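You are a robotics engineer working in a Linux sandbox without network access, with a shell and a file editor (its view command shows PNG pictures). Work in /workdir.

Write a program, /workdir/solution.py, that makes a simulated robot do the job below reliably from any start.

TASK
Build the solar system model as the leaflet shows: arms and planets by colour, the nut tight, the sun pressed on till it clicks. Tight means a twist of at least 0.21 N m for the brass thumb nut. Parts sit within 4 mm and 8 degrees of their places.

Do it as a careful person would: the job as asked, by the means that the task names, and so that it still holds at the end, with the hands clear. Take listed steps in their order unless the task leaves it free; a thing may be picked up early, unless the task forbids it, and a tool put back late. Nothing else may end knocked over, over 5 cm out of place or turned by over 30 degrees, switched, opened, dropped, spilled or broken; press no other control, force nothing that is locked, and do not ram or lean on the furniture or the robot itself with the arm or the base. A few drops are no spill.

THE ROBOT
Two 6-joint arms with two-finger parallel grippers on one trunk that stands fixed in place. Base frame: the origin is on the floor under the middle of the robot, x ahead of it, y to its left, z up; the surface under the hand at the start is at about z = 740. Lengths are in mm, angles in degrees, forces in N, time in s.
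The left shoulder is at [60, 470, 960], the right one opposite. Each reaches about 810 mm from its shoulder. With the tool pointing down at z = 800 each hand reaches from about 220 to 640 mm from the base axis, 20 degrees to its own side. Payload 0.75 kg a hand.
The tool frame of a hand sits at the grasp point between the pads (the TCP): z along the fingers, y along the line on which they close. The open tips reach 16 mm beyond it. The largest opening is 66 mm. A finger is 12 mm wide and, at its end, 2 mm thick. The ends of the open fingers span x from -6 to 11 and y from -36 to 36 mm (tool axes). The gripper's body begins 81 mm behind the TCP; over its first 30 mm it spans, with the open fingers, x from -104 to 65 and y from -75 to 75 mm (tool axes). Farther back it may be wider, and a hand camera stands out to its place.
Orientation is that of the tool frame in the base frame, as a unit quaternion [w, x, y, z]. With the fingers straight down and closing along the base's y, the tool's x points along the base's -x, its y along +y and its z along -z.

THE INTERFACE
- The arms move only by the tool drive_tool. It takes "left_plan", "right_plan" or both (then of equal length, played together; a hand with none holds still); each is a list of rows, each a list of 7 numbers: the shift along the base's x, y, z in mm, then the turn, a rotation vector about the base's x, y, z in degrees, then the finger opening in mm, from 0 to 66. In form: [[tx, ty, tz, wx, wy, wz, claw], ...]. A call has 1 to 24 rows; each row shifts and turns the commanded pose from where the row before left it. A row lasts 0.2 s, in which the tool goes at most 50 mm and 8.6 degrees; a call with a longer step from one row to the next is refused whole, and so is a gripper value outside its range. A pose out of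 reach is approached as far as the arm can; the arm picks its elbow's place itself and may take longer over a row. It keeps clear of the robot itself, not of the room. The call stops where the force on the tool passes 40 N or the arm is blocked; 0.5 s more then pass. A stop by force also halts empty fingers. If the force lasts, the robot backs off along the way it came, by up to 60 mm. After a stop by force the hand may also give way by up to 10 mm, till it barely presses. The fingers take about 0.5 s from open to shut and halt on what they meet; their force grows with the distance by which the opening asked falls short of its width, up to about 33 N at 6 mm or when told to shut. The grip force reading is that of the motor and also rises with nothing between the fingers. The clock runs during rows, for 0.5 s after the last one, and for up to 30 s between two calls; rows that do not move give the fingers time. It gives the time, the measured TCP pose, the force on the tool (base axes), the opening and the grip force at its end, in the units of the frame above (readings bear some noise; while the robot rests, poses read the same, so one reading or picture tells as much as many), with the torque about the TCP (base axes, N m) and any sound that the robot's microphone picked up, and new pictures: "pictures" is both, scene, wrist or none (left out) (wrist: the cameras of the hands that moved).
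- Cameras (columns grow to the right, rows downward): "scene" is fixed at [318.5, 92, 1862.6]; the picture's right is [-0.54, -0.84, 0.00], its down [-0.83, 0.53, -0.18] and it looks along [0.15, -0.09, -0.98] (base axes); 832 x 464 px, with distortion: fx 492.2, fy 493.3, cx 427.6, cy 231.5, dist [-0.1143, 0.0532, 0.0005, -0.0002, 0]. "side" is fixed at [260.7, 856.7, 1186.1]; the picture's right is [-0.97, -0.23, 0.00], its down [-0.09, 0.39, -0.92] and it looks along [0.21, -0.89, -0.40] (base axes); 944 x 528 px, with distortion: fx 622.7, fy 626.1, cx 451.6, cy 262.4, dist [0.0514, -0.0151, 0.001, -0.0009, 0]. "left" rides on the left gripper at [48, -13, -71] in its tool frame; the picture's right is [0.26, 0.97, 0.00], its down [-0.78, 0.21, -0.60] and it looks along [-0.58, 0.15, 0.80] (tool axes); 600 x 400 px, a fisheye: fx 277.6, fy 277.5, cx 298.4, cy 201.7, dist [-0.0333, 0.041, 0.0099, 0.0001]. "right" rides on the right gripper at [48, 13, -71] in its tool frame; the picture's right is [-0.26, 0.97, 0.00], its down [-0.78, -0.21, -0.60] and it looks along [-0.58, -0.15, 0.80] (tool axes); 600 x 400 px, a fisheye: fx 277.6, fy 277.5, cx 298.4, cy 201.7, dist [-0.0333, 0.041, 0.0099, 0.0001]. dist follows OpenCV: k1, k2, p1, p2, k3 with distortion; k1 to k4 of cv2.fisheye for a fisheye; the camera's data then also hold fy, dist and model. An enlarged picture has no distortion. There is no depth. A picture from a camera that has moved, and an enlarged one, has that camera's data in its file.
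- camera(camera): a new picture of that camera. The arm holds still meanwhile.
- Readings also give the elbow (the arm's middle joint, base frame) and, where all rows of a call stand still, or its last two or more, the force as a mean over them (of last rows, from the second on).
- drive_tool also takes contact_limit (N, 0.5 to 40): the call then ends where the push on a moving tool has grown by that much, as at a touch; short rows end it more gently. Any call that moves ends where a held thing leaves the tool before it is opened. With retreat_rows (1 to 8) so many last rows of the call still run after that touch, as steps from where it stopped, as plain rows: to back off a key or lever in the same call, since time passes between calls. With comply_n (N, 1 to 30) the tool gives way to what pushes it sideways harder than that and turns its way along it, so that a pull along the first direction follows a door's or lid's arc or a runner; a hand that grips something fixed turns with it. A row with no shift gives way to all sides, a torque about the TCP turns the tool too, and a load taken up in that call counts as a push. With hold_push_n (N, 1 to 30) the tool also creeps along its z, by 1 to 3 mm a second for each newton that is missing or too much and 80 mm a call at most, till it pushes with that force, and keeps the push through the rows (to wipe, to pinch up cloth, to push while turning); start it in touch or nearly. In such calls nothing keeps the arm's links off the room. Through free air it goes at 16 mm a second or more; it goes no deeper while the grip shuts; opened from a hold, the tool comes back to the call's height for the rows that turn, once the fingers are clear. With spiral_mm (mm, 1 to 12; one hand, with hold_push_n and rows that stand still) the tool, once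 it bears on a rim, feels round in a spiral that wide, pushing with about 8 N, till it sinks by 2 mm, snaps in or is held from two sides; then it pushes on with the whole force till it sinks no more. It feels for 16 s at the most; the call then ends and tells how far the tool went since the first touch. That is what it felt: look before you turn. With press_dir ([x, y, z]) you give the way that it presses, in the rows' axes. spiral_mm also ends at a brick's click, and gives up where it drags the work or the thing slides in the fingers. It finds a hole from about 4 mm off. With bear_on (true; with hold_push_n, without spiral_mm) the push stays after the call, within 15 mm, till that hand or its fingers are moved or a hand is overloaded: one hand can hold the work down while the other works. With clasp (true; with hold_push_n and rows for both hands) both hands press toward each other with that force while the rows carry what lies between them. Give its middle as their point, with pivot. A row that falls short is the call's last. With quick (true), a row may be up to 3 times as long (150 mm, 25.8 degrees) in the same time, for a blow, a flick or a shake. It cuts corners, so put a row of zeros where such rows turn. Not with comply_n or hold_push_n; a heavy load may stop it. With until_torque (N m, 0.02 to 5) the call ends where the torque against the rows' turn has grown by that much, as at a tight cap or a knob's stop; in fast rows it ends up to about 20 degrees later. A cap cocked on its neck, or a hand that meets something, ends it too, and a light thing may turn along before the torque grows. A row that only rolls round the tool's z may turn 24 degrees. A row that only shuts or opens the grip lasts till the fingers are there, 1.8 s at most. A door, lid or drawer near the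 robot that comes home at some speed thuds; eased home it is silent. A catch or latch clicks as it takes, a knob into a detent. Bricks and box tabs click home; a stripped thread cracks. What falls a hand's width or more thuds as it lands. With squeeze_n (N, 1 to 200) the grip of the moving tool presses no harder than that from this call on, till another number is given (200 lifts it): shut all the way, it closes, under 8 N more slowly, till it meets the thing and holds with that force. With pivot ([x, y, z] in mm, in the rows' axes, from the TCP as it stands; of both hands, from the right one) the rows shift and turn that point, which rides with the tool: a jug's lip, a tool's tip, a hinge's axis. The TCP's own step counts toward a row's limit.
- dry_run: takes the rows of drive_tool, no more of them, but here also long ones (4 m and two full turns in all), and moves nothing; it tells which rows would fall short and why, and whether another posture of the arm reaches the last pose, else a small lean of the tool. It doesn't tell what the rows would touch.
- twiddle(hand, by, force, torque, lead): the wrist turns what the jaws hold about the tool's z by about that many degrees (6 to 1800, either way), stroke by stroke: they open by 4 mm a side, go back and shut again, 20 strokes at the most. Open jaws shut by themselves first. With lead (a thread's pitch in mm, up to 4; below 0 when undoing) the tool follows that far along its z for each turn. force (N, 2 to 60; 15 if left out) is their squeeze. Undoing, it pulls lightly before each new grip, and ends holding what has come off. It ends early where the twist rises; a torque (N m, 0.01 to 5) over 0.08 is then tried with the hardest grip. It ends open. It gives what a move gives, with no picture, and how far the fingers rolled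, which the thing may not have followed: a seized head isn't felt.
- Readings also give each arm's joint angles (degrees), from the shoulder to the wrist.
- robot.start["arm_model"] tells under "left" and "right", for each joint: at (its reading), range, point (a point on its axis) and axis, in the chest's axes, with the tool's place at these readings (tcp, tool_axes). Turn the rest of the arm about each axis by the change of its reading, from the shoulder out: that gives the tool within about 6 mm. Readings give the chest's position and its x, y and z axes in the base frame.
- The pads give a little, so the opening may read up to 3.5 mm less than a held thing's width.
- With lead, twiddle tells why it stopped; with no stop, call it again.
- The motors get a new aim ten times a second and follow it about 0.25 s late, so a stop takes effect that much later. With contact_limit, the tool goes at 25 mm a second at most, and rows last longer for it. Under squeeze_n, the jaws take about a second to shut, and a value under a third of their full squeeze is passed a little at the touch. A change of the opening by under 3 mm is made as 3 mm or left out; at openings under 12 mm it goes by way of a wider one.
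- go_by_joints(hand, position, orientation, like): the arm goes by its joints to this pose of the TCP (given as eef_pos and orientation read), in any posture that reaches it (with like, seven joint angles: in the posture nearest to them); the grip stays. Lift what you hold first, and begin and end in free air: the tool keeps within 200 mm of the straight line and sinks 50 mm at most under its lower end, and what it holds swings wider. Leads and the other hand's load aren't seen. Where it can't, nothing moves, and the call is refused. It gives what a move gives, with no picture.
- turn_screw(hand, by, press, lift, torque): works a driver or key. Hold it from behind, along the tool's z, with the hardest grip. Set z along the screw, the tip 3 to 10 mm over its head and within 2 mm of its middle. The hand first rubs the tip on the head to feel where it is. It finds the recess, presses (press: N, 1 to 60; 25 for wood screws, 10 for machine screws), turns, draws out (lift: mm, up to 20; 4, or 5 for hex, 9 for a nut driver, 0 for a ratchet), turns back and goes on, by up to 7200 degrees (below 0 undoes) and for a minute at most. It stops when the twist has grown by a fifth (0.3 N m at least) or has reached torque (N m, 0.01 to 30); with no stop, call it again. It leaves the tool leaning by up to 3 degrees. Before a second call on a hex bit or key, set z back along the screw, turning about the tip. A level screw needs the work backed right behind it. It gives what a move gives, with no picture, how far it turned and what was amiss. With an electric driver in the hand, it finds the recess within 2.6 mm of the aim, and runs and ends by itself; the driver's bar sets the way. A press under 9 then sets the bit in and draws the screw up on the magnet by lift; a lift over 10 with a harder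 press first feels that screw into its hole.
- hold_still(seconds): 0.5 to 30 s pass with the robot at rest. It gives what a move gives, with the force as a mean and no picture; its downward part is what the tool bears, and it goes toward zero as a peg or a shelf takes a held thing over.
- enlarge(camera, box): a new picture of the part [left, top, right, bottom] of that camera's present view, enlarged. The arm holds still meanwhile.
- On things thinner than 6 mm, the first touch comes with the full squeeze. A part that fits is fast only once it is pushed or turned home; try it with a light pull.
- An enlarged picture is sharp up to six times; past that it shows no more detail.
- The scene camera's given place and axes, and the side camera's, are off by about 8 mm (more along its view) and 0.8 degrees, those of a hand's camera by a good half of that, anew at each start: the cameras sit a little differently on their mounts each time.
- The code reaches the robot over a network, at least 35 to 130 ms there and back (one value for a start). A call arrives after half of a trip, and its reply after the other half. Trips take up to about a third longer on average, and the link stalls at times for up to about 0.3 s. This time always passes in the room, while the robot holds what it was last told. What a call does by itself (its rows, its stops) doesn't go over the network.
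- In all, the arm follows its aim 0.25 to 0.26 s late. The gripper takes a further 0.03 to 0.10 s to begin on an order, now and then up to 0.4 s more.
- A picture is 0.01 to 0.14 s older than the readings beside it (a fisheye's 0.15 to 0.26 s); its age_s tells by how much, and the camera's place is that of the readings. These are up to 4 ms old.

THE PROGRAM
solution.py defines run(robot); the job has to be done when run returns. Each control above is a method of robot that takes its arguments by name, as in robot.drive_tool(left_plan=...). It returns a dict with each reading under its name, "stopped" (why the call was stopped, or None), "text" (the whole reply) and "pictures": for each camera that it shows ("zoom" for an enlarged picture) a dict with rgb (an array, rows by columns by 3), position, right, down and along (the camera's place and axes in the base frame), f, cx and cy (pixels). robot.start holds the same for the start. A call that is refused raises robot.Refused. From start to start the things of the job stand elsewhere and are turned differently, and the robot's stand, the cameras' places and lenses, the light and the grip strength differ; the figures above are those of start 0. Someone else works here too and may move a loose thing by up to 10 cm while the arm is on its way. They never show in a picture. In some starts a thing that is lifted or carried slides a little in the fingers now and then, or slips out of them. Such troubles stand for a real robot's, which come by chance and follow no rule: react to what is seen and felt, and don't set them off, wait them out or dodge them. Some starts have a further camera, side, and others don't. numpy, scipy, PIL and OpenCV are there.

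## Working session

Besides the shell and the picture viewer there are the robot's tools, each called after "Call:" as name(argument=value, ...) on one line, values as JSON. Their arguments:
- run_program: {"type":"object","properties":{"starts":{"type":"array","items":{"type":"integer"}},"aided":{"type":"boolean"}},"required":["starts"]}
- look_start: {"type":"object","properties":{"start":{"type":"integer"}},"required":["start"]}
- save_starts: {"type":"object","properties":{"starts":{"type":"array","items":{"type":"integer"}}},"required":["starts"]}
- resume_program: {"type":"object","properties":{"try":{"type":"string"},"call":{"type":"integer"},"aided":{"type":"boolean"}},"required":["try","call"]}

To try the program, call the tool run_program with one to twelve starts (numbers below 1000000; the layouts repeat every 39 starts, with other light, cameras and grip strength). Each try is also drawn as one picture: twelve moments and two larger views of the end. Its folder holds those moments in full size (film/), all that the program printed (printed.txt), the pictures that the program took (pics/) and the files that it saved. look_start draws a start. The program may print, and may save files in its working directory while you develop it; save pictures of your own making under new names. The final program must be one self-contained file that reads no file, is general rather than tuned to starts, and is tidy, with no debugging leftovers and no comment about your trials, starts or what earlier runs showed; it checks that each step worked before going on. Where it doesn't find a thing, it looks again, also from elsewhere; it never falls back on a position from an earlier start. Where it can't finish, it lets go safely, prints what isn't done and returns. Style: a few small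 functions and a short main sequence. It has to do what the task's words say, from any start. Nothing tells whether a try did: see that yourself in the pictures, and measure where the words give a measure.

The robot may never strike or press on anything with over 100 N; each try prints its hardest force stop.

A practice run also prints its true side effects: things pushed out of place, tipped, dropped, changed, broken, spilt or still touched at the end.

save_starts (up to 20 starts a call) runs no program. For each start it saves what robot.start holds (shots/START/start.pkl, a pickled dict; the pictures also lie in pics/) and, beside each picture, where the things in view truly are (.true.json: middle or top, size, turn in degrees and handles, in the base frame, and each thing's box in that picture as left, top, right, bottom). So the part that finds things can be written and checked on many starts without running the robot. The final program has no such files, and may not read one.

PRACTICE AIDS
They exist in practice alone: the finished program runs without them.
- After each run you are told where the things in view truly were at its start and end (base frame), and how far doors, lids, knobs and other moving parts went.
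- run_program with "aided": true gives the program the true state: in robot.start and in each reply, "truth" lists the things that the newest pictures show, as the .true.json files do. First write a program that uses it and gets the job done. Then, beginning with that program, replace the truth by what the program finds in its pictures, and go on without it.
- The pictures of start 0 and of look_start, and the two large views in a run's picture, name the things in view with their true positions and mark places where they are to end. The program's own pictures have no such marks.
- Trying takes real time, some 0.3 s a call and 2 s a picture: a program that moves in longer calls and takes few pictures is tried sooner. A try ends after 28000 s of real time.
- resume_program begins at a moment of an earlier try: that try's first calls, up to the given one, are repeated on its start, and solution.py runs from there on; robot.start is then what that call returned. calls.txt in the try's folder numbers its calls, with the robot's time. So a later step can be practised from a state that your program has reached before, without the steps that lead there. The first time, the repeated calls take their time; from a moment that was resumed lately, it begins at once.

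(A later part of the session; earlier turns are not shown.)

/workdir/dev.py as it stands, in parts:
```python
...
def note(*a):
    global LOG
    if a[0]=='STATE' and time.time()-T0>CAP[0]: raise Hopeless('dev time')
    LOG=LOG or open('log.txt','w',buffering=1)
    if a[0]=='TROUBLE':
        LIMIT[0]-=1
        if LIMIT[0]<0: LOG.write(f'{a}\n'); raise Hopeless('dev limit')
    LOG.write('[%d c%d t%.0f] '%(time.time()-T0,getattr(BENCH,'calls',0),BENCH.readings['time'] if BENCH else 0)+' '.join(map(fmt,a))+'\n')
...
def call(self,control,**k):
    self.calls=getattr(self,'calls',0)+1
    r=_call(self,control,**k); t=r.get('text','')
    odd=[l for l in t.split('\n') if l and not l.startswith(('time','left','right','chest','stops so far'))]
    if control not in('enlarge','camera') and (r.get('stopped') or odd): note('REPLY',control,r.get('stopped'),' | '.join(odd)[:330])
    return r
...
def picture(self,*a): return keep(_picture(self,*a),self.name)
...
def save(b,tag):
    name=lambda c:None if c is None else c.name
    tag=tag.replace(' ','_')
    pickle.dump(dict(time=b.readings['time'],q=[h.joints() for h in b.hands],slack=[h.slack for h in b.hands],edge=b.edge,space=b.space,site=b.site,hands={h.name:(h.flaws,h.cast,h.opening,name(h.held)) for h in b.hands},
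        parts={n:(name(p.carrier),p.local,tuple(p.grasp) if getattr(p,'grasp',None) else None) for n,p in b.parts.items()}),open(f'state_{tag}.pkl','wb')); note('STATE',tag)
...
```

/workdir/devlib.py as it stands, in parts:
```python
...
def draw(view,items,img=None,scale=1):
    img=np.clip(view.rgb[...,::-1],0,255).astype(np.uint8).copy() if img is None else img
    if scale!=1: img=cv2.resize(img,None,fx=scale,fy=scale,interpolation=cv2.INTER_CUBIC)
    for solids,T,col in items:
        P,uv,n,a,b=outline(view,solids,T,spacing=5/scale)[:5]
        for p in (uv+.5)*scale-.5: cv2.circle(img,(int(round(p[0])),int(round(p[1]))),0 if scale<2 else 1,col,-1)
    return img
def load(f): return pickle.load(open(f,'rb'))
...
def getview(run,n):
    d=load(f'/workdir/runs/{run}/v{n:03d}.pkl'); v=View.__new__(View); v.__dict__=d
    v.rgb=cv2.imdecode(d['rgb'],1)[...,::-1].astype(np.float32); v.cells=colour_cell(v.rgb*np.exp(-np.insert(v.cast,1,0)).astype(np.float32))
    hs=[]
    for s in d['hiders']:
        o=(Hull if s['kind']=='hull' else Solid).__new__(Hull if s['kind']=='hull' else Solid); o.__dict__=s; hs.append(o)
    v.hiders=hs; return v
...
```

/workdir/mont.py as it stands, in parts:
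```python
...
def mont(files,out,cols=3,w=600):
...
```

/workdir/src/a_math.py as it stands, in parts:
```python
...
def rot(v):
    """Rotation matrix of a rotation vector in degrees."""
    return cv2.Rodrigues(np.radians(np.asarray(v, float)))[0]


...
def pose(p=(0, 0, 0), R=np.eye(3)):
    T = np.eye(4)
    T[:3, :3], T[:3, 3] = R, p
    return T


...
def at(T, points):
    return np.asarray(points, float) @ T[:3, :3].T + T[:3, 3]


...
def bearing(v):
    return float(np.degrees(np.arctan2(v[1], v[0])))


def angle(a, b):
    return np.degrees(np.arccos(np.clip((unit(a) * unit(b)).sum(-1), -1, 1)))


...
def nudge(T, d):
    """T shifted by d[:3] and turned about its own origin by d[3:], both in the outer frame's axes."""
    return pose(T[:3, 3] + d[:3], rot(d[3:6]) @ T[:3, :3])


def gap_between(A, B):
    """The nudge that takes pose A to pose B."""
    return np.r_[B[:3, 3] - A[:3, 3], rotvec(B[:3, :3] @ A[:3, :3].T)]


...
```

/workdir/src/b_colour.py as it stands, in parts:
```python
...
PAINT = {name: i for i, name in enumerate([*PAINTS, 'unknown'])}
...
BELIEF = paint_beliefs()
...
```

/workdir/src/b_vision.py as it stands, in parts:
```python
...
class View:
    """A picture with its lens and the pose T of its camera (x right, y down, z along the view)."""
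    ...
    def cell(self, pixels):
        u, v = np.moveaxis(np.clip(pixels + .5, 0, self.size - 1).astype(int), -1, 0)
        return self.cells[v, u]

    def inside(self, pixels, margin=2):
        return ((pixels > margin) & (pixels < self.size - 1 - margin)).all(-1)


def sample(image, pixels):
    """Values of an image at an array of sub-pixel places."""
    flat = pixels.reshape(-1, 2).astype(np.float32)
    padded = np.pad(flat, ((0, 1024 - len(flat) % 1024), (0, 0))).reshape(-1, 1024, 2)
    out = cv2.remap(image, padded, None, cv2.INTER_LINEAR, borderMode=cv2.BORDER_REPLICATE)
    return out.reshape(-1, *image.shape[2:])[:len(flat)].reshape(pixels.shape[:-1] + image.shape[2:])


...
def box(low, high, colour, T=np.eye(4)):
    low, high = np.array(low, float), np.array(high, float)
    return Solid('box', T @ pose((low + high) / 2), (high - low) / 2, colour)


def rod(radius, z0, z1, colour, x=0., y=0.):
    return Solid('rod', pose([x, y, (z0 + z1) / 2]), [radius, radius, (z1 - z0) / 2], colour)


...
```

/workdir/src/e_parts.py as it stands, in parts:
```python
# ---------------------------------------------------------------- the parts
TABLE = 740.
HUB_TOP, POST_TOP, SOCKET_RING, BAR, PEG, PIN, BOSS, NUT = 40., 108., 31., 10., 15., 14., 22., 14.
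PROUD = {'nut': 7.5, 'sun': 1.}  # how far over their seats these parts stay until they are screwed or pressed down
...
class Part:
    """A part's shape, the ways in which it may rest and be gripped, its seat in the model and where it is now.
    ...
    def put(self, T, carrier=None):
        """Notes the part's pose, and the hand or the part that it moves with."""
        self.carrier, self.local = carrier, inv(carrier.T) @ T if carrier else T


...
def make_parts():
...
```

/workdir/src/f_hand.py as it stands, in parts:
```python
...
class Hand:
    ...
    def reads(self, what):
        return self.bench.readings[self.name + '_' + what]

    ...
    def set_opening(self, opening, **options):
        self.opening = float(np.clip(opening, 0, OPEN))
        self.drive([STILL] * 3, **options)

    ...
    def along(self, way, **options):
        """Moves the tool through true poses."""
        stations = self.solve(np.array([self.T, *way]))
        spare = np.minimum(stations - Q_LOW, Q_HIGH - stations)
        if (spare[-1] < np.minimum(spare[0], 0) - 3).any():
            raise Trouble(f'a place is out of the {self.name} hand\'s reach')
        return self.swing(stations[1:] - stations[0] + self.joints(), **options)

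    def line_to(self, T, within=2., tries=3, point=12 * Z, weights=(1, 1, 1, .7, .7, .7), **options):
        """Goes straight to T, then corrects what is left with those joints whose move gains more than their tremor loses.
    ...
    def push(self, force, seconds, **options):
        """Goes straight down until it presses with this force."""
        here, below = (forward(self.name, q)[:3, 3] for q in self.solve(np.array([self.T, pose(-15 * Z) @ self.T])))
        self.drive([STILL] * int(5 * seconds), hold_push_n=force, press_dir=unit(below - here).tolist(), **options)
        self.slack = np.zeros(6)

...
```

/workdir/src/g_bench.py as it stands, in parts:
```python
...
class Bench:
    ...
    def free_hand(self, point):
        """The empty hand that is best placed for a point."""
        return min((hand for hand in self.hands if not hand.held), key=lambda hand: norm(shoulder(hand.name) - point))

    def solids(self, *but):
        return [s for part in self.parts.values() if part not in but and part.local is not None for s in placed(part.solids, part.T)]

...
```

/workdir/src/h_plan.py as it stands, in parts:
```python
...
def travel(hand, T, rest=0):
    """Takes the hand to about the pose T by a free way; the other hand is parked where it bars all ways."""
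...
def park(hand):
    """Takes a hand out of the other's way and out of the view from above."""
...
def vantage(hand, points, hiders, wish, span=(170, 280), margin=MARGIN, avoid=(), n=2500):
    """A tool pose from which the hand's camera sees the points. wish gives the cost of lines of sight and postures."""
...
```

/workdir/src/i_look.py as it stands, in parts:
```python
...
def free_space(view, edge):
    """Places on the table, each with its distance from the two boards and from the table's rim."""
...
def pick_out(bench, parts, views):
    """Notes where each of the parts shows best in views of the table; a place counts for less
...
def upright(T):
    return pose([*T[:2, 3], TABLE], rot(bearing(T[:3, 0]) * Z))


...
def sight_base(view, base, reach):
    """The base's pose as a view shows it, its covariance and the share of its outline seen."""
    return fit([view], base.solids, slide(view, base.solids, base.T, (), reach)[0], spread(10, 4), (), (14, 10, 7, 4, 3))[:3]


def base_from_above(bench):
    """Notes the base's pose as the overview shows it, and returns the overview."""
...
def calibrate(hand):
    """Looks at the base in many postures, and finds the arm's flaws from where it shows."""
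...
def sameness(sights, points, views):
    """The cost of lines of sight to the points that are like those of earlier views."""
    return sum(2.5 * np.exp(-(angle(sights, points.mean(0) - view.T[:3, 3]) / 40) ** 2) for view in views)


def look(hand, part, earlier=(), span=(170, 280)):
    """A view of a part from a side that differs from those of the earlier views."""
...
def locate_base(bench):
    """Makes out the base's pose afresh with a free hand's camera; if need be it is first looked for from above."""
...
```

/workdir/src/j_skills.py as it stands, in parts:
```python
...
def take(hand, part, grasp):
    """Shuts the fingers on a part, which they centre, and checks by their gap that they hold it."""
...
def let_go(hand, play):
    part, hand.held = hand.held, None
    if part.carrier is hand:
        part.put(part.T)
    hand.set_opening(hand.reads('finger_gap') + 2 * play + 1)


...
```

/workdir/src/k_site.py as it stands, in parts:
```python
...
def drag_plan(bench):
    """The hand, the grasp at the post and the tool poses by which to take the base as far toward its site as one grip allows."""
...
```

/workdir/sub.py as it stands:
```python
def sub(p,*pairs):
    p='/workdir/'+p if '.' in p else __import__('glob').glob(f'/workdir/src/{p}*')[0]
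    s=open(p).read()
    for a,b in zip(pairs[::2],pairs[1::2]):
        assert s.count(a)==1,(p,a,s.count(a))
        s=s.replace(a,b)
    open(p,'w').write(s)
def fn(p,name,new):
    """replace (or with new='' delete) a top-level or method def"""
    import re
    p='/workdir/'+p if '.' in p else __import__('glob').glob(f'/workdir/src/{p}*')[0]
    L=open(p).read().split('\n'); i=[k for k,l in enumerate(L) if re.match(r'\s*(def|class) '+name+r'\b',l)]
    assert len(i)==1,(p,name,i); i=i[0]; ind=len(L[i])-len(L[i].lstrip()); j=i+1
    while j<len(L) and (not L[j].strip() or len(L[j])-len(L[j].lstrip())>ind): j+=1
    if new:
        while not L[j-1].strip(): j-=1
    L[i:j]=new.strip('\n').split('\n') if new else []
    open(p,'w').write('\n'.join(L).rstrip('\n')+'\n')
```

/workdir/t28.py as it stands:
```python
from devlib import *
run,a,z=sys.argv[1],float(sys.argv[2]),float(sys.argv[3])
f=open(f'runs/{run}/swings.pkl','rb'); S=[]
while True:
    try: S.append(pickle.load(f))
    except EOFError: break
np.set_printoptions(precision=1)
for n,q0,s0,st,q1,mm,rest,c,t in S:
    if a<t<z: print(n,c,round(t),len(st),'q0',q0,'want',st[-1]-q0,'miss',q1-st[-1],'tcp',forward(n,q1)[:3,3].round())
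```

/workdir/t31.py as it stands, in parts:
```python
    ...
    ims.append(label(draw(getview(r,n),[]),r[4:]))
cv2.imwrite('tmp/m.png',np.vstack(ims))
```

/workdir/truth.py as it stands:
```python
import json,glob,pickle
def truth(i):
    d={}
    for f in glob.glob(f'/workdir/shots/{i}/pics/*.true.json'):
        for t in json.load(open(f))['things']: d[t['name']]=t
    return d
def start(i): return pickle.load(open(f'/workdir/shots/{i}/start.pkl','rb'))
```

```bash
cd /workdir && grep -n "REPLY" runs/038_start34/log.txt runs/038_start5/log.txt | grep -v "None stops so far" | cut -c1-330; grep -n "stop" runs/038_start34/calls.txt | head; grep -A12 "t580\] drag" runs/038_start34/log.txt | cut -c1-150 | head -8;  ./py t28.py 038_start34 580 612 | cut -c1-200
```

```text
runs/038_start34/log.txt:198:[761 c253 t605] REPLY drive_tool stopped in row 8 (right hand): the held thing left the tool; the commanded pose is now the measured one stopped in row 8 (right hand): the held thing left the tool; the commanded pose is now the measured one
runs/038_start34/log.txt:252:[972 c340 t772] REPLY drive_tool stopped in row 3 (left hand): the force on the tool passed its limit at 40 N (the readings are from after the stop); the commanded pose is now the measured one stopped in row 3 (left hand): the force on the tool passed its limit at 40 N (the readings are from after th
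runs/038_start34/log.txt:253:[976 c342 t775] REPLY drive_tool stopped in row 3 (left hand): the force on the tool passed its limit at 42 N (the readings are from after the stop); the commanded pose is now the measured one stopped in row 3 (left hand): the force on the tool passed its limit at 42 N (the readings are from after th
runs/038_start5/log.txt:315:[1337 c490 t1075] REPLY drive_tool stopped in row 3 (right hand): it sank and bears again, or is held from two sides; the commanded pose is now the measured one the right tool went since the first touch: [0.0, -0.3, -13.7] | stopped in row 3 (right hand): it sank and bears again, or is held from two s
[734 c241 t580] drag [-51.  -40.6   0.    0.    0.   24.7]
[755 c251 t601] gap 7.50 8 [ 0.1  1.3 -1.4  0.2  0.2  0.3]
[761 c253 t605] REPLY drive_tool stopped in row 8 (right hand): the held thing left the tool; the commanded pose is now the measured one stopped in ro
[761 c253 t605] TROUBLE the base slipped out of the right hand
[770 c259 t612] pic 92 right
[770 c259 t612] locate base 0.74 [ 15.7  12.3 -11.   -1.4   0.1  -9.2]
[770 c259 t612] drag [-40.2 -35.    0.    0.    0.   19.5]
[778 c265 t622] gap 7.80 8 [-0.6 -0.7  0.4 -0.2  0.4  0.1]
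left 240 580 3 q0 [ 15.2  30.8  83.5  -7.7  85.9 106.2] want [ -24.3  -25.1   43.1   35.2  -42.  -189.6] miss [ 0.   0.5 -2.4 -1.6  3.9  2.5] tcp [402. 459. 869.]
left 242 586 3 q0 [ -9.1   6.2 124.2  25.9  47.8 -80.9] want [  4.7 -42.5  -2.5 -25.9  47.5  93.9] miss [ 0.6  0.8 -0.8 -0.7  0.2  0. ] tcp [ 230.  484. 1064.]
right 244 593 3 q0 [ 24.   29.1  87.1  32.   57.8 144.7] want [  31.8   13.8  -30.8  -31.2   17.4 -133. ] miss [-0.3  2.3 -3.5  0.6  4.3 -0.6] tcp [374.  -5. 888.]
right 245 594 1 q0 [55.5 45.2 52.8  1.4 79.5 11.1] want [ 0.2 -1.4  4.6 -0.2 -5.8  0.6] miss [-0.   0.5 -0.5 -0.3 -0.2 -0. ] tcp [376.  -1. 876.]
right 246 595 1 q0 [55.7 44.3 56.9  0.9 73.5 11.7] want [ 0.   0.  -0.5  0.2  1.2  0. ] miss [ 0.1 -0.1  0.6 -0.1 -0.3  0. ] tcp [373.  -4. 876.]
right 247 596 1 q0 [55.8 44.2 57.   1.  74.4 11.7] want [ 0.   0.  -0.3  0.2  0.   0. ] miss [ 0.  -0.1 -0.6  0.1 -0.1  0. ] tcp [375.   1. 882.]
right 248 598 3 q0 [55.8 44.1 56.1  1.3 74.3 11.7] want [ 0.   3.6  5.7 -0.1 -9.   0.2] miss [ 0.1 -0.8  0.5 -0.2 -0.7  0. ] tcp [374.  -0. 824.]
right 249 599 1 q0 [55.9 46.9 62.3  1.  64.6 11.9] want [0.  0.6 0.  0.  0.  0.2] miss [ 0.  -0.1  0.   0.4  0.1 -0.2] tcp [372.  -1. 819.]
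right 250 600 1 q0 [55.9 47.4 62.3  1.4 64.7 11.9] want [ 0.   0.   0.  -0.6  0.   0.3] miss [ 0.   0.  -0.1  0.1  0.6  0.1] tcp [373.  -3. 819.]
right 252 602 1 q0 [55.9 47.4 62.2  0.7 65.3 12.3] want [-0.  -0.6 -0.4 -0.1 -0.2 -0. ] miss [ 0.   0.6  0.3  0.2  0.2 -0.2] tcp [373.  -3. 820.]
right 255 608 1 q0 [56.2 39.6 75.7  3.8 58.3 -3.4] want [-0.  -2.  -0.1 -0.   2.   0. ] miss [-0.2  0.6 -0.1 -0.2  0.4  0.2] tcp [346. -27. 840.]
right 256 608 1 q0 [56.  38.2 75.5  3.6 60.7 -3.2] want [ 0.  -0.5  0.   0.5  0.  -0.4] miss [ 0.  -0.   0.  -0.3  0.   0.4] tcp [346. -26. 844.]
right 257 610 1 q0 [56.  37.7 75.5  3.8 60.7 -3.2] want [ 0.  -2.4 -0.1 -0.   2.1 -0.1] miss [-0.  -0.  -0.2  0.   0.3 -0.3] tcp [344. -28. 867.]
```

```bash
cd /workdir && sed -n '244,262p' runs/038_start34/log.txt | sed -E 's/^\[[0-9]+ c([0-9]+) t([0-9]+)\]/c\1 \2/; s/ +/ /g' | cut -c1-170;  ./py t28.py 038_start34 755 782 | cut -c1-200
```

```text
c327 738 drag [-1.6 -3.3 0. 0. 0. -4. ]
c329 744 pic 107 left
c332 751 pic 108 left
c332 751 locate earth arm 2 0.55 [302.2 292.7 756.2] 89 0.21
c332 751 PLAN earth arm 496 6.07 (left c1.3 p[51. 0. 5.] w10.0 lean11 o28.0) (right c2.0 p[11. 0. 5.] w12 lean3 o22)
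c337 768 pic 109 left
c337 768 last look 0.56 0.93 [ 0.1 0.1 -0. -0. 0. -0.1]
c339 771 close in [-0.5 0.2 -5.7 0.3 0.3 -0.6]
c340 772 REPLY drive_tool stopped in row 3 (left hand): the force on the tool passed its limit at 40 N (the readings are from after the stop); the commanded pose is now t
c342 775 REPLY drive_tool stopped in row 3 (left hand): the force on the tool passed its limit at 42 N (the readings are from after the stop); the commanded pose is now t
c343 776 gap 8.80 10.00 [-0.5 0.2 -5.6 -0.2 0.5 -0.9]
c345 780 STATE earth_arm_picked
c345 780 ONWARD (right c2.0 p[11. 0. 5.] w12 lean3 o22)
c351 794 pic 110 right
c352 794 pic 111 left
c352 794 handover look 0.61 [ 0.7 0.8 0.2 0.1 0.6 -0.2]
c356 799 close in [ 0.5 -2. 1.8 -0.4 -0. -0.7]
c360 803 gap 10.90 12 [ 0.7 -2.1 -1.6 -0.9 0. 0.6]
c363 807 ONWARD (right c1.2 p[11. 0. 5.] w12 lean3 o22)
right 333 759 3 q0 [ 56.3  35.6  74.6  -2.4  72.  117.7] want [-59.9 -74.2  48.3   4.3  24.4 -98.1] miss [-1.4  1.9 -3.6  1.9  2.8 -0.8] tcp [ 221. -471. 1076.]
left 335 767 3 q0 [  1.9   5.5 127.4  34.5  60.3 145.5] want [  35.3    8.8  -15.7  -35.3    5.4 -154.1] miss [ 0.1  1.1 -0.8 -0.2  1.6  0.2] tcp [326. 271. 862.]
left 336 768 3 q0 [ 37.3  15.4 110.9  -1.   67.3  -8.4] want [ -0.2   5.8   6.3  -0.1 -13.7   0. ] miss [-0.   0.1 -0.2 -0.2  0.1  0.3] tcp [320. 278. 798.]
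left 338 770 1 q0 [ 37.1  21.3 117.   -1.3  53.7  -8.1] want [-0.1  1.9  1.2  0.2 -3.1 -0.4] miss [ 0.1 -0.2  0.3  0.1 -0.3  0.1] tcp [316. 280. 783.]
left 339 771 1 q0 [ 37.1  23.  118.5  -1.   50.3  -8.4] want [-0.   2.   0.4 -0.3 -2.1  0. ] miss [-0.2 -1.1  0.1  0.2  0.6  0.5] tcp [315. 282. 775.]
left 340 772 1 q0 [ 36.9  23.9 119.   -1.1  48.8  -7.9] want [ 0.   0.9  0.   0.  -0.7 -0.6] miss [ 0.2 -0.8  0.  -0.4  0.7  1.7] tcp [315. 282. 775.]
left 341 774 1 q0 [ 37.1  24.  119.   -1.5  48.8  -6.8] want [ 0.   0.9  0.   0.  -0.7 -1.3] miss [ 0.  -0.9  0.   0.   0.7  1. ] tcp [315. 282. 775.]
left 342 775 1 q0 [ 37.1  24.  119.   -1.5  48.8  -7.1] want [ 0.   0.9  0.   0.  -0.7 -1. ] miss [ 0.1 -0.9  0.  -0.1  0.7  1.4] tcp [315. 282. 775.]
left 344 778 1 q0 [ 37.1  24.  119.   -1.6  48.8  -7. ] want [ 0.  -3.4 -0.3  0.1  3.7 -0.1] miss [ 0.   0.2 -0.1  0.2  0.2 -0.2] tcp [314. 282. 796.]
left 345 780 3 q0 [ 37.1  20.8 118.6  -1.3  52.7  -7.3] want [ 0.1 -9.  -2.7 -0.  11.5 -0.1] miss [ 0.1  0.4 -0.5 -0.2  0.3 -0.1] tcp [316. 281. 862.]
```

```bash
cd /workdir && cat >> src/e_parts.py <<'E'


def make_boards():
    """The board with blocks that the arms come on, and the one with pegs for the planets."""
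    rows, slab = (120, 40, -40, -120), box([-165, -130, 0], [165, 130, BOARD], 'wood')
    blocks = [box([x - 11, y - 4, BOARD], [x + 11, y + 4, BOARD + 15], 'wood') for x, ys in zip(rows, (62, 21, 75, 5)) for y in (ys, -115)]
    pegs = [rod(2.7, BOARD, BOARD + 12, 'wood', x, y) for x, y in [(x, y) for x in rows for y in (85, 0)] + [(-40, -85)]]
    return [Part('board', 'board', [slab, *fittings]) for fittings in (blocks, pegs)]
E
cat > tmp/e1.py <<'E'
from sub import *
sub('e_',"TABLE = 740.\n","TABLE, BOARD = 740., 10.\n")
E
PYTHONPATH=. python3 tmp/e1.py
cat > x10.py <<'E'
def wood_patches(view, edge):
    places = np.stack(np.meshgrid(edge + np.arange(-5., 440, 10), np.arange(-750., 750, 10), [TABLE]), -1)[:, :, 0]
    pixels = view.pixels(places)
    table, wood = (BELIEF[PAINT[paint], view.cell(pixels)] * view.inside(pixels) for paint in ('table', 'wood'))
    patches = cv2.findContours((wood > np.maximum(table, .5)).view(np.uint8), cv2.RETR_EXTERNAL, cv2.CHAIN_APPROX_SIMPLE)[0]
    out=[]
    for p in patches:
        if cv2.contourArea(p) > 150:
            (x,y),size,a=cv2.minAreaRect(places[p[:,0,1],p[:,0,0],:2].astype(np.float32)); out.append(pose([x,y,TABLE],rot(((a+45)%90-45)*Z))); note('patch',x,y,size,a)
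    return out
def experiment(b):
    LIMIT[0]=3
    base_from_above(b)
    for hand in b.hands: calibrate(hand); park(hand)
    views=base_from_above(b); b.space = free_space(views[0], b.edge)
    pick_out(b, [part for part in b.parts.values() if part.on], views); save(b,'survey')
    boards=make_boards()
    for T in wood_patches(views[0],b.edge):
        bd=boards[int(T[1,3]<0)]; bd.put(T); h=b.free_hand(bd.centre); vs=[]; note('BOARD',int(T[1,3]<0),T[:3,3],bearing(T[:3,0]))
        for i in range(3): vs.append(look(h,bd,vs,(330,430)))
        vs=[]
        for i in range(2):
            p=at(T,bd.solids[5].T[:3,3]); pts=p+10*np.array([X,Y,-X,-Y])
            travel(h,vantage(h,pts,b.solids(),lambda s,q:((angle(s,-Z)-55)/15)**2+sameness(s,pts,vs)),rest=3); vs.append(h.picture(p,45))
        park(h)
    locate_base(b); base=b.base
    for turn_ in (90,-60):
        b.site=nudge(base.T,np.array([-10,0,0,0,0,turn_.__float__()]))
        hand, grasp, tools = drag_plan(b); hand.opening = 30; park(hand.other)
        travel(hand, pose(70 * Z) @ tools[0]); hand.line_to(pose(60 * Z) @ tools[0]); hand.line_to(tools[0], mm=15)
        hand.set_opening(0,squeeze_n=4); note('soft',hand.reads('finger_gap'),hand.reads('gripper_force'))
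        hand.set_opening(0,squeeze_n=200); note('firm',hand.reads('finger_gap'),hand.reads('gripper_force'))
        take(hand, base, grasp); T0_=hand.T
        note('f0',np.array(b.call('hold_still',seconds=1)[hand.name+'_contact_force']))
        hand.line_to(pose(12*Z)@T0_,mm=4); note('lifted',gap_between(T0_,hand.T))
        note('f1',np.array(b.call('hold_still',seconds=1)[hand.name+'_contact_force']))
        shift = pose(hand.T[:3, 3] - tools[0][:3, 3])
        hand.along([shift @ tool for tool in tools[1:]], mm=15); note('carried', gap_between(base.T, b.site))
        hand.line_to(pose(12*Z)@tools[-1],mm=8); note('carried', gap_between(base.T, b.site))
        hand.line_to(tools[-1],mm=4,tries=1); hand.push(2, 1); note('down', gap_between(base.T, b.site))
        let_go(hand, 11); base.put(upright(base.T))
        hand.line_to(pose(75 * Z) @ hand.T, within=8, tries=2, mm=15)
        locate_base(b); note('off site',gap_between(base.T,b.site))
E
./mk x10.py
```

```text
(no output)
```

Call:
run_program(starts=[3,7,9,12])

```text
start 3: the program ran to its end; ended at 368 s after 162 calls; force stops 1, the hardest at 40 N; side effects: none; picture: runs/039_start3/film.png
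truly, at the start (base frame, mm): solar system base middle [402.0, 4.0, 794.0], turned -15.0 degrees; mercury arm middle [431.0, 462.0, 758.0], turned -15.0 degrees; venus arm middle [601.0, 437.0, 771.0], turned -83.0 degrees; earth arm middle [357.0, 249.0, 757.0], turned 98.0 degrees; mars arm middle [545.0, 268.0, 771.0], turned -83.0 degrees; jupiter arm middle [521.0, 401.0, 757.0], turned 62.0 degrees; saturn arm middle [330.0, 432.0, 757.0], turned -110.0 degrees; uranus arm middle [618.0, 301.0, 771.0], turned -83.0 degrees; neptune arm middle [418.0, 304.0, 757.0], turned 2.0 degrees; mercury ball middle [473.0, -310.0, 767.0], turned 118.0 degrees; venus ball middle [491.0, -263.0, 770.0], turned 3.0 degrees; earth ball middle [605.0, -288.0, 771.0], turned 10.0 degrees; mars ball middle [416.0, -132.0, 758.0], turned -62.0 degrees; jupiter ball middle [365.0, -268.0, 781.0], turned -77.0 degrees; saturn ball middle [544.0, -94.0, 766.0], turned 10.0 degrees; uranus ball middle [447.0, -371.0, 774.0], turned -150.0 degrees
truly, at the end (base frame, mm): solar system base middle [386.0, -1.0, 794.0], turned 61.0 degrees; mercury arm middle [431.0, 462.0, 758.0], turned -15.0 degrees; venus arm middle [601.0, 437.0, 771.0], turned -83.0 degrees; earth arm middle [357.0, 249.0, 757.0], turned 98.0 degrees; mars arm middle [545.0, 268.0, 771.0], turned -83.0 degrees; jupiter arm middle [521.0, 401.0, 757.0], turned 62.0 degrees; saturn arm middle [330.0, 432.0, 757.0], turned -110.0 degrees; uranus arm middle [618.0, 301.0, 771.0], turned -83.0 degrees; neptune arm middle [418.0, 304.0, 757.0], turned 2.0 degrees; mercury ball middle [473.0, -310.0, 767.0], turned 118.0 degrees; venus ball middle [491.0, -263.0, 770.0], turned 3.0 degrees; earth ball middle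 [605.0, -288.0, 771.0], turned 10.0 degrees; mars ball middle [416.0, -132.0, 758.0], turned -62.0 degrees; jupiter ball middle [365.0, -268.0, 781.0], turned -77.0 degrees; saturn ball middle [544.0, -94.0, 766.0], turned 10.0 degrees; uranus ball middle [447.0, -371.0, 774.0], turned -150.0 degrees

start 7: the program ran to its end; ended at 378 s after 157 calls; force stops 1, the hardest at 40 N; side effects: none; picture: runs/039_start7/film.png
truly, at the start (base frame, mm): solar system base middle [502.0, -17.0, 794.0], turned 18.0 degrees; mercury arm middle [455.0, 396.0, 749.0], turned -4.0 degrees; venus arm middle [565.0, 300.0, 757.0], turned 103.0 degrees; earth arm middle [332.0, 205.0, 757.0], turned -109.0 degrees; mars arm middle [471.0, 208.0, 757.0], turned 5.0 degrees; jupiter arm middle [519.0, 315.0, 771.0], turned -88.0 degrees; saturn arm middle [328.0, 265.0, 757.0], turned 33.0 degrees; uranus arm middle [601.0, 201.0, 771.0], turned -88.0 degrees; neptune arm middle [466.0, 147.0, 757.0], turned -32.0 degrees; mercury ball middle [469.0, -471.0, 767.0], turned 75.0 degrees; venus ball middle [449.0, -348.0, 770.0], turned -149.0 degrees; earth ball middle [605.0, -388.0, 771.0], turned 10.0 degrees; mars ball middle [366.0, -164.0, 758.0], turned -76.0 degrees; jupiter ball middle [372.0, -332.0, 781.0], turned 18.0 degrees; saturn ball middle [427.0, -226.0, 766.0], turned 104.0 degrees; uranus ball middle [418.0, -444.0, 774.0], turned 52.0 degrees
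truly, at the end (base frame, mm): solar system base middle [461.0, 8.0, 794.0], turned 22.0 degrees; mercury arm middle [455.0, 396.0, 749.0], turned -4.0 degrees; venus arm middle [565.0, 300.0, 757.0], turned 103.0 degrees; earth arm middle [332.0, 205.0, 757.0], turned -109.0 degrees; mars arm middle [471.0, 208.0, 757.0], turned 5.0 degrees; jupiter arm middle [519.0, 315.0, 771.0], turned -88.0 degrees; saturn arm middle [328.0, 265.0, 757.0], turned 33.0 degrees; uranus arm middle [601.0, 201.0, 771.0], turned -88.0 degrees; neptune arm middle [466.0, 147.0, 757.0], turned -32.0 degrees; mercury ball middle [469.0, -471.0, 767.0], turned 75.0 degrees; venus ball middle [449.0, -348.0, 770.0], turned -149.0 degrees; earth ball middle [605.0, -388.0, 771.0], turned 10.0 degrees; mars ball middle [366.0, -164.0, 758.0], turned -76.0 degrees; jupiter ball middle [372.0, -332.0, 781.0], turned 18.0 degrees; saturn ball middle [427.0, -226.0, 766.0], turned 104.0 degrees; uranus ball middle [418.0, -444.0, 774.0], turned 52.0 degrees

start 9: the program ran to its end; ended at 53 s after 26 calls; force stops 0; side effects: none; picture: runs/039_start9/film.png
truly, at the start (base frame, mm): solar system base middle [474.0, -6.0, 794.0], turned -45.0 degrees; mercury arm middle [456.0, 388.0, 757.0], turned 98.0 degrees; venus arm middle [575.0, 431.0, 758.0], turned -178.0 degrees; earth arm middle [281.0, 194.0, 752.0], turned 148.0 degrees; mars arm middle [512.0, 224.0, 757.0], turned -149.0 degrees; jupiter arm middle [487.0, 377.0, 771.0], turned -99.0 degrees; saturn arm middle [303.0, 399.0, 764.0], turned 95.0 degrees; uranus arm middle [546.0, 250.0, 771.0], turned -99.0 degrees; neptune arm middle [395.0, 280.0, 771.0], turned -99.0 degrees; mercury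 ball middle [347.0, -325.0, 767.0], turned 119.0 degrees; venus ball middle [433.0, -350.0, 770.0], turned 110.0 degrees; earth ball middle [382.0, -367.0, 771.0], turned -3.0 degrees; mars ball middle [366.0, -241.0, 769.0], turned -161.0 degrees; jupiter ball middle [453.0, -275.0, 781.0], turned 46.0 degrees; saturn ball middle [306.0, -193.0, 766.0], turned 156.0 degrees; uranus ball middle [536.0, -294.0, 774.0], turned -129.0 degrees
truly, at the end (base frame, mm): solar system base middle [474.0, -6.0, 794.0], turned -45.0 degrees; mercury arm middle [456.0, 388.0, 757.0], turned 98.0 degrees; venus arm middle [575.0, 431.0, 758.0], turned -178.0 degrees; earth arm middle [281.0, 194.0, 752.0], turned 148.0 degrees; mars arm middle [512.0, 224.0, 757.0], turned -149.0 degrees; jupiter arm middle [487.0, 377.0, 771.0], turned -99.0 degrees; saturn arm middle [303.0, 399.0, 764.0], turned 95.0 degrees; uranus arm middle [546.0, 250.0, 771.0], turned -99.0 degrees; neptune arm middle [395.0, 280.0, 771.0], turned -99.0 degrees; mercury ball middle [347.0, -325.0, 767.0], turned 119.0 degrees; venus ball middle [433.0, -350.0, 770.0], turned 110.0 degrees; earth ball middle [382.0, -367.0, 771.0], turned -3.0 degrees; mars ball middle [366.0, -241.0, 769.0], turned -161.0 degrees; jupiter ball middle [453.0, -275.0, 781.0], turned 46.0 degrees; saturn ball middle [306.0, -193.0, 766.0], turned 156.0 degrees; uranus ball middle [536.0, -294.0, 774.0], turned -129.0 degrees
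EXC

start 12: the program ran to its end; ended at 391 s after 166 calls; force stops 2, the hardest at 40 N; side effects: none; picture: runs/039_start12/film.png
truly, at the start (base frame, mm): solar system base middle [549.0, -108.0, 794.0], turned 96.0 degrees; mercury arm middle [436.0, 335.0, 757.0], turned 58.0 degrees; venus arm middle [647.0, 334.0, 757.0], turned -166.0 degrees; earth arm middle [416.0, 147.0, 757.0], turned -164.0 degrees; mars arm middle [532.0, 153.0, 771.0], turned -91.0 degrees; jupiter arm middle [535.0, 293.0, 771.0], turned -91.0 degrees; saturn arm middle [381.0, 288.0, 771.0], turned -91.0 degrees; uranus arm middle [593.0, 166.0, 757.0], turned 16.0 degrees; neptune arm middle [456.0, 186.0, 771.0], turned -91.0 degrees; mercury ball middle [440.0, -327.0, 767.0], turned 3.0 degrees; venus ball middle [487.0, -373.0, 770.0], turned -105.0 degrees; earth ball middle [433.0, -373.0, 771.0], turned 150.0 degrees; mars ball middle [415.0, -279.0, 769.0], turned -177.0 degrees; jupiter ball middle [371.0, -394.0, 781.0], turned -63.0 degrees; saturn ball middle [470.0, -271.0, 777.0], turned 47.0 degrees; uranus ball middle [431.0, -465.0, 774.0], turned -148.0 degrees
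truly, at the end (base frame, mm): solar system base middle [534.0, -115.0, 794.0], turned 103.0 degrees; mercury arm middle [436.0, 335.0, 757.0], turned 58.0 degrees; venus arm middle [647.0, 334.0, 757.0], turned -166.0 degrees; earth arm middle [416.0, 147.0, 757.0], turned -164.0 degrees; mars arm middle [532.0, 153.0, 771.0], turned -91.0 degrees; jupiter arm middle [535.0, 293.0, 771.0], turned -91.0 degrees; saturn arm middle [381.0, 288.0, 771.0], turned -91.0 degrees; uranus arm middle [593.0, 166.0, 757.0], turned 16.0 degrees; neptune arm middle [456.0, 186.0, 771.0], turned -91.0 degrees; mercury ball middle [440.0, -327.0, 767.0], turned 3.0 degrees; venus ball middle [487.0, -373.0, 770.0], turned -105.0 degrees; earth ball middle [433.0, -373.0, 771.0], turned 150.0 degrees; mars ball middle [415.0, -279.0, 769.0], turned -177.0 degrees; jupiter ball middle [371.0, -394.0, 781.0], turned -63.0 degrees; saturn ball middle [470.0, -271.0, 777.0], turned 47.0 degrees; uranus ball middle [431.0, -465.0, 774.0], turned -148.0 degrees
```

```bash
cd /workdir && for s in 3 7 12; do N=400 W=130 ./lg 039_start$s "calibrate|picked|misfit|base from|\] gap" | sed -n '/patch/,$p' | tr '\n' ';'; echo; echo; done; N=400 W=200 ./lg 039_start9 | head -20
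```

```text
181 patch 481.52 358.60 (334.37420654296875, 270.93560791015625) 7.59;181 patch 482.00 -275.00 (250.0, 320.0) 90.00;181 BOARD 0 [481.5 358.6 740 ] 7.59;232 BOARD 1 [482 -275 740.] 0.00;270 locate base 0.61 [0.2 -0.1 0 0 0 0 ];290 soft 7.60 24.30;291 firm 7.60 24.60;292 gap 7.60 8 [-0.3 -0.6 -2.8 -0.3 0.4 0 ];294 f0 [5.2 6.7 4.1];298 lifted [0.5 1.3 11 -0.3 0 0.1];300 f1 [-3.9 -5.9 -14.5];305 carried [4.8 2.7 -11.7 1.5 -6.3 0.4];307 REPLY drive_tool stopped in row 2 (right hand): the force on the tool passed its limit at 40 N (the readings are from after th;308 carried [2.7 -0.3 -5.2 0.6 -0.1 -0.4];311 down [4.6 2 -2.7 0.8 -0.2 -0.2];322 locate base 0.64 [1.2 -0.8 0 0 0 -15.1];322 off site [3.4 2.8 0 0 0 14.9];339 soft 7.80 15.70;340 firm 7.80 15.40;341 gap 7.80 8 [0.3 -0.3 2.7 -0.7 0.1 -0.1];343 f0 [2.5 1.9 3.4];347 lifted [-2.7 -0.3 6.3 -0.5 0.5 0 ];349 f1 [8.4 13.2 -13.7];352 carried [-9.5 6.5 -21.8 3.6 3.2 0.8];355 carried [-6.7 1 -19.2 -0.6 0.4 0.5];359 down [-6 0.7 -10.2 -0.4 0.5 0.3];368 locate base 0.63 [1.4 -1.5 0 0 0 60.5];368 off site [-7.4 2.2 0 0 0 -60.1];368 cpu 27.89 rss 391;

205 patch 479.99 255.15 (336.0801696777344, 270.66192626953125) 2.86;205 patch 492.00 -400.00 (329.99993896484375, 259.99993896484375) -0.00;205 BOARD 0 [480 255.1 740 ] 2.86;247 BOARD 1 [492 -400 740.] 0.00;284 locate base 0.71 [0.1 -0.3 0 0 0 0 ];297 soft 8.10 5.40;298 firm 8.10 6.40;300 gap 8.10 8 [0.9 0.1 1.8 -1 0.4 -0.7];301 f0 [3.5 2.4 -0.2];306 lifted [-0.1 -4.5 4.3 -1 0.7 -0.2];307 f1 [17.2 22.3 -16.3];309 REPLY drive_tool stopped in row 8 (right hand): the force on the tool passed its limit at 40 N (the readings are from after th;309 carried [-9.4 3.2 -4.6 -0.2 -1.3 68.5];315 carried [-5.9 7.8 -5 0.5 0 0.8];318 down [17.1 -21.9 -4.9 -0.9 0.8 -2.5];329 locate base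 0.63 [-1.1 0.7 0 0 0 -83.8];329 off site [18.1 -22.6 0 0 0 81.3];350 soft 7.80 15.30;351 firm 7.80 15.00;352 gap 7.80 8 [-2.6 0.8 -5.1 0 0.1 0.2];354 f0 [-2.4 4.3 2 ];357 lifted [0.9 0.9 16.1 0.8 0.9 0.5];359 f1 [-4.7 6 -6.1];362 carried [-5.9 -2.3 -21.2 1.3 -2.5 -0.1];366 carried [-10.2 -3.5 -14.4 1 1.1 -0.6];370 down [-6.2 -7.9 -5.3 0 0 -0.9];378 locate base 0.73 [-9.2 -5.7 0 0 0 54.8];378 off site [3 -2.3 0 0 0 -55.7];378 cpu 25.52 rss 391;

222 patch 474.00 220.00 (259.99993896484375, 319.99993896484375) 90.00;222 patch 453.78 -395.01 (330.9916687011719, 263.6639404296875) 2.49;222 BOARD 0 [474 220 740.] 0.00;267 BOARD 1 [453.8 -395 740 ] 2.49;306 locate base 0.68 [0.3 0.1 0 0 0 0 ];320 soft 7.80 5.00;321 firm 7.80 4.80;322 gap 7.80 8 [0.7 -0.2 3.6 0 0.5 -0.2];324 f0 [-5.1 -5.2 3.3];329 lifted [-3.2 -1.5 4 -0.9 0.9 0.1];330 f1 [22.4 17.9 -14.6];335 carried [5.9 4.2 -13 -1.3 -6.3 0.5];339 carried [2.8 2 -7.3 0.7 -0.8 -0.2];340 REPLY drive_tool stopped in row 3 (right hand): the force on the tool passed its limit at 40 N (the readings are from after th;342 down [-1.3 4.9 -6.8 0.6 -0.3 0.4];350 locate base 0.69 [0.9 2.9 0 0 0 -81 ];350 off site [-2.2 2 0 0 0 81.4];363 soft 7.80 21.10;364 firm 7.80 21.90;366 gap 7.80 8 [-0.5 -1.1 -1.4 -0.4 0.9 0.4];367 f0 [-4.8 -3.1 -0.3];372 lifted [-0.6 0 8.9 -0.6 0.6 0.3];374 f1 [-1.9 -1.4 -17.2];375 REPLY drive_tool stopped in row 4 (right hand): the force on the tool passed its limit at 40 N (the readings are from after th;375 carried [-11.2 -0.5 -9.9 0.8 0.5 -52.4];380 carried [0 6.8 -10.1 1.5 -0.2 1.1];383 down [-2.1 5.7 -4.7 0.6 0 0.3];391 locate base 0.64 [0.7 0.6 0 0 0 59.3];391 off site [-2.8 5.1 0 0 0 -59 ];391 cpu 27.94 rss 391;

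runs/039_start9
9 base from above 0.71 (([463.9, -1 , 740 ]), 158.505111547798)
17 calibrate left 0.49 [15.5 -2.4 -5.7 1.5 0.5 0.8]
26 calibrate left 0.51 [-0.4 0.2 -0.7 -0.6 1.1 0.2]
32 calibrate left 0.50 [-1.7 -0.8 -0.4 0.2 0.6 -0.6]
45 calibrate left 0.45 [-0.8 0.6 -1.9 -0.1 0.2 0 ]
50 calibrate left 0.44 [-0.9 0.6 -1.3 -0.3 0.2 0 ]
53 calibrate left 0.41 [-1 1 -1.5 -0.4 0.2 0 ]
53 Traceback (most recent call last):
 line 2294, in experiment
 line 1506, in calibrate
<run_path>.Trouble: the left camera does not make out the base

53 cpu 5.23 rss 391
```

```bash
cd /workdir && grep -n "pic\|BOARD" runs/039_start3/log.txt | tail -16 | awk '{printf "%s %s; ", $4,$5}'; cat > t32.py <<'E'
from devlib import *
P=make_parts(); ims=[]
for n in (4,6):
    v=getview('039_start9',n); T=v.parts['base']; P['base'].put(T); T,c,s=sight_base(v,P['base'],20); print(s,v.cast)
    ims.append(draw(v,[(P['base'].solids,T,(0,255,0))]))
for n in (26,29,30,31,34,35): ims.append(draw(getview('039_start3',n),[]))
ims=[cv2.copyMakeBorder(im,0,max(im.shape[:2])-im.shape[0],0,max(im.shape[:2])-im.shape[1],0) for im in ims]
mont(ims,'tmp/m.png',4,400)
E
./py t32.py
```

```text
picked out; BOARD 0; pic 26; pic 27; pic 28; pic 29; pic 30; BOARD 1; pic 31; pic 32; pic 33; pic 34; pic 35; pic 36; pic 37; pic 38; 0.4409680401946947 [0.   0.02]
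0.4160662173046443 [-0.    0.02]
```

View /workdir/tmp/m.png

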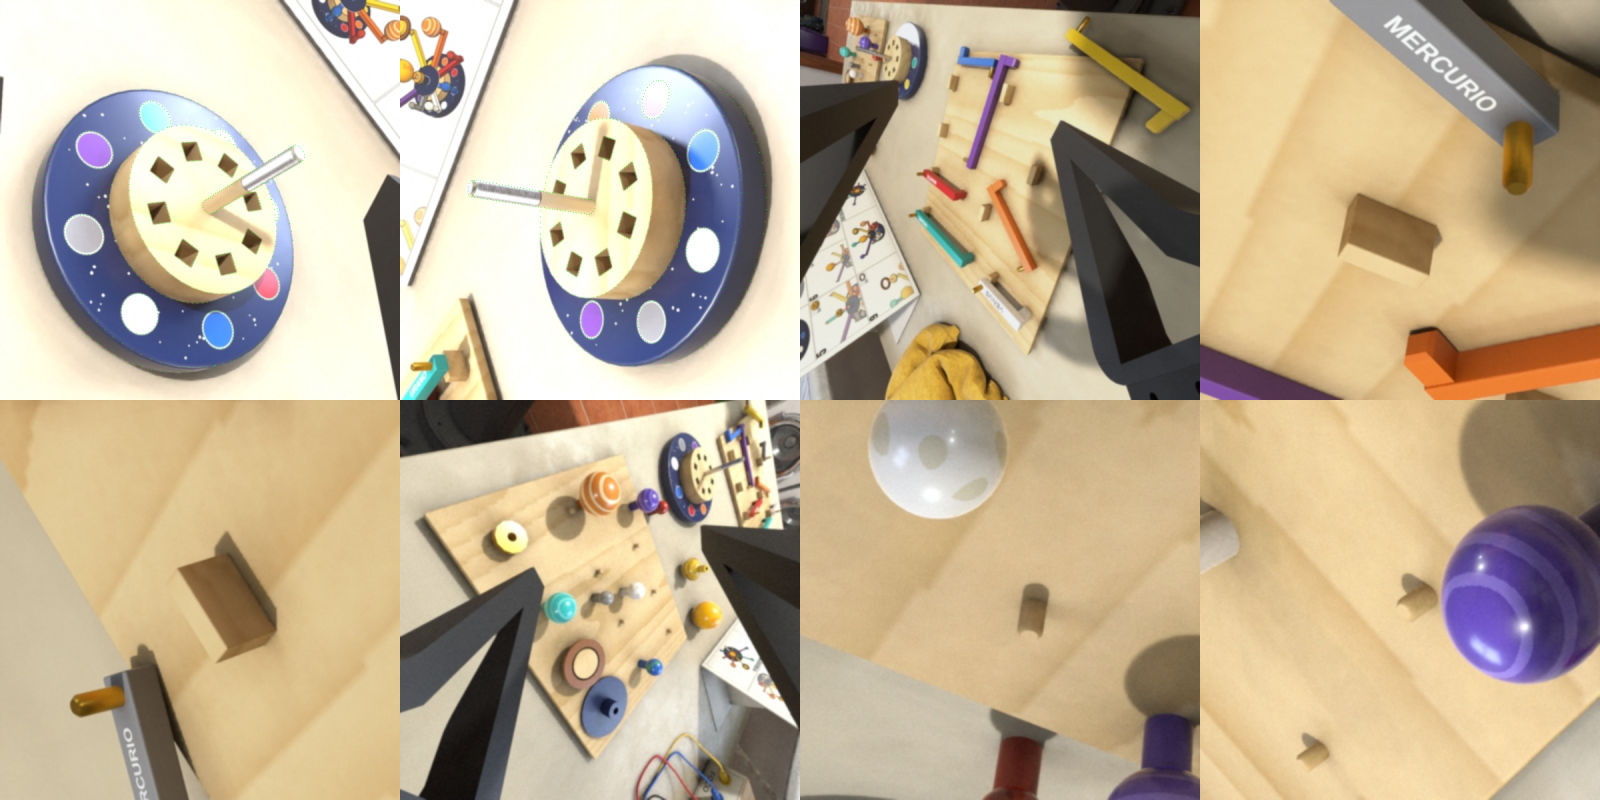

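```bash
cd /workdir && cat > t33.py <<'E'
from devlib import *
import truth
out=[]
for s in range(39):
    st=load(f'shots/{s}/start.pkl'); row=[]
    for cam in ('scene','left','right'):
        v=View(st['pictures'][cam])
        x,y=np.meshgrid(np.arange(330,680,8.),np.arange(-500,500,8.)); P=np.stack([x,y,0*x+740],-1).reshape(-1,3)
        uv=v.pixels(P); ok=v.inside(uv)&((P-v.T[:3,3])@v.T[:3,2]>50); c=sample(v.rgb,uv[ok]); c=c[(c[:,2]>.68*c[:,0])&(c[:,1]>90)]
        row.append(int(np.percentile(c[:,1],65)) if len(c) else 0)
    out.append(f'{s}:'+'/'.join(map(str,row)))
print(' '.join(out))
E
./py t33.py
```

```text
0:187/194/172 1:185/180/173 2:181/189/217 3:175/199/175 4:178/186/159 5:203/180/172 6:185/144/170 7:184/180/157 8:172/162/164 9:180/244/151 10:162/172/149 11:236/222/175 12:206/190/202 13:186/205/175 14:176/187/173 15:186/202/157 16:163/206/217 17:173/177/161 18:190/202/164 19:188/161/165 20:178/180/158 21:200/187/198 22:184/169/161 23:180/190/175 24:175/171/166 25:185/199/187 26:167/173/176 27:191/207/175 28:178/181/191 29:154/172/166 30:178/212/193 31:174/201/175 32:182/151/165 33:168/202/190 34:186/159/154 35:203/189/194 36:166/156/236 37:175/187/168 38:173/164/160
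```

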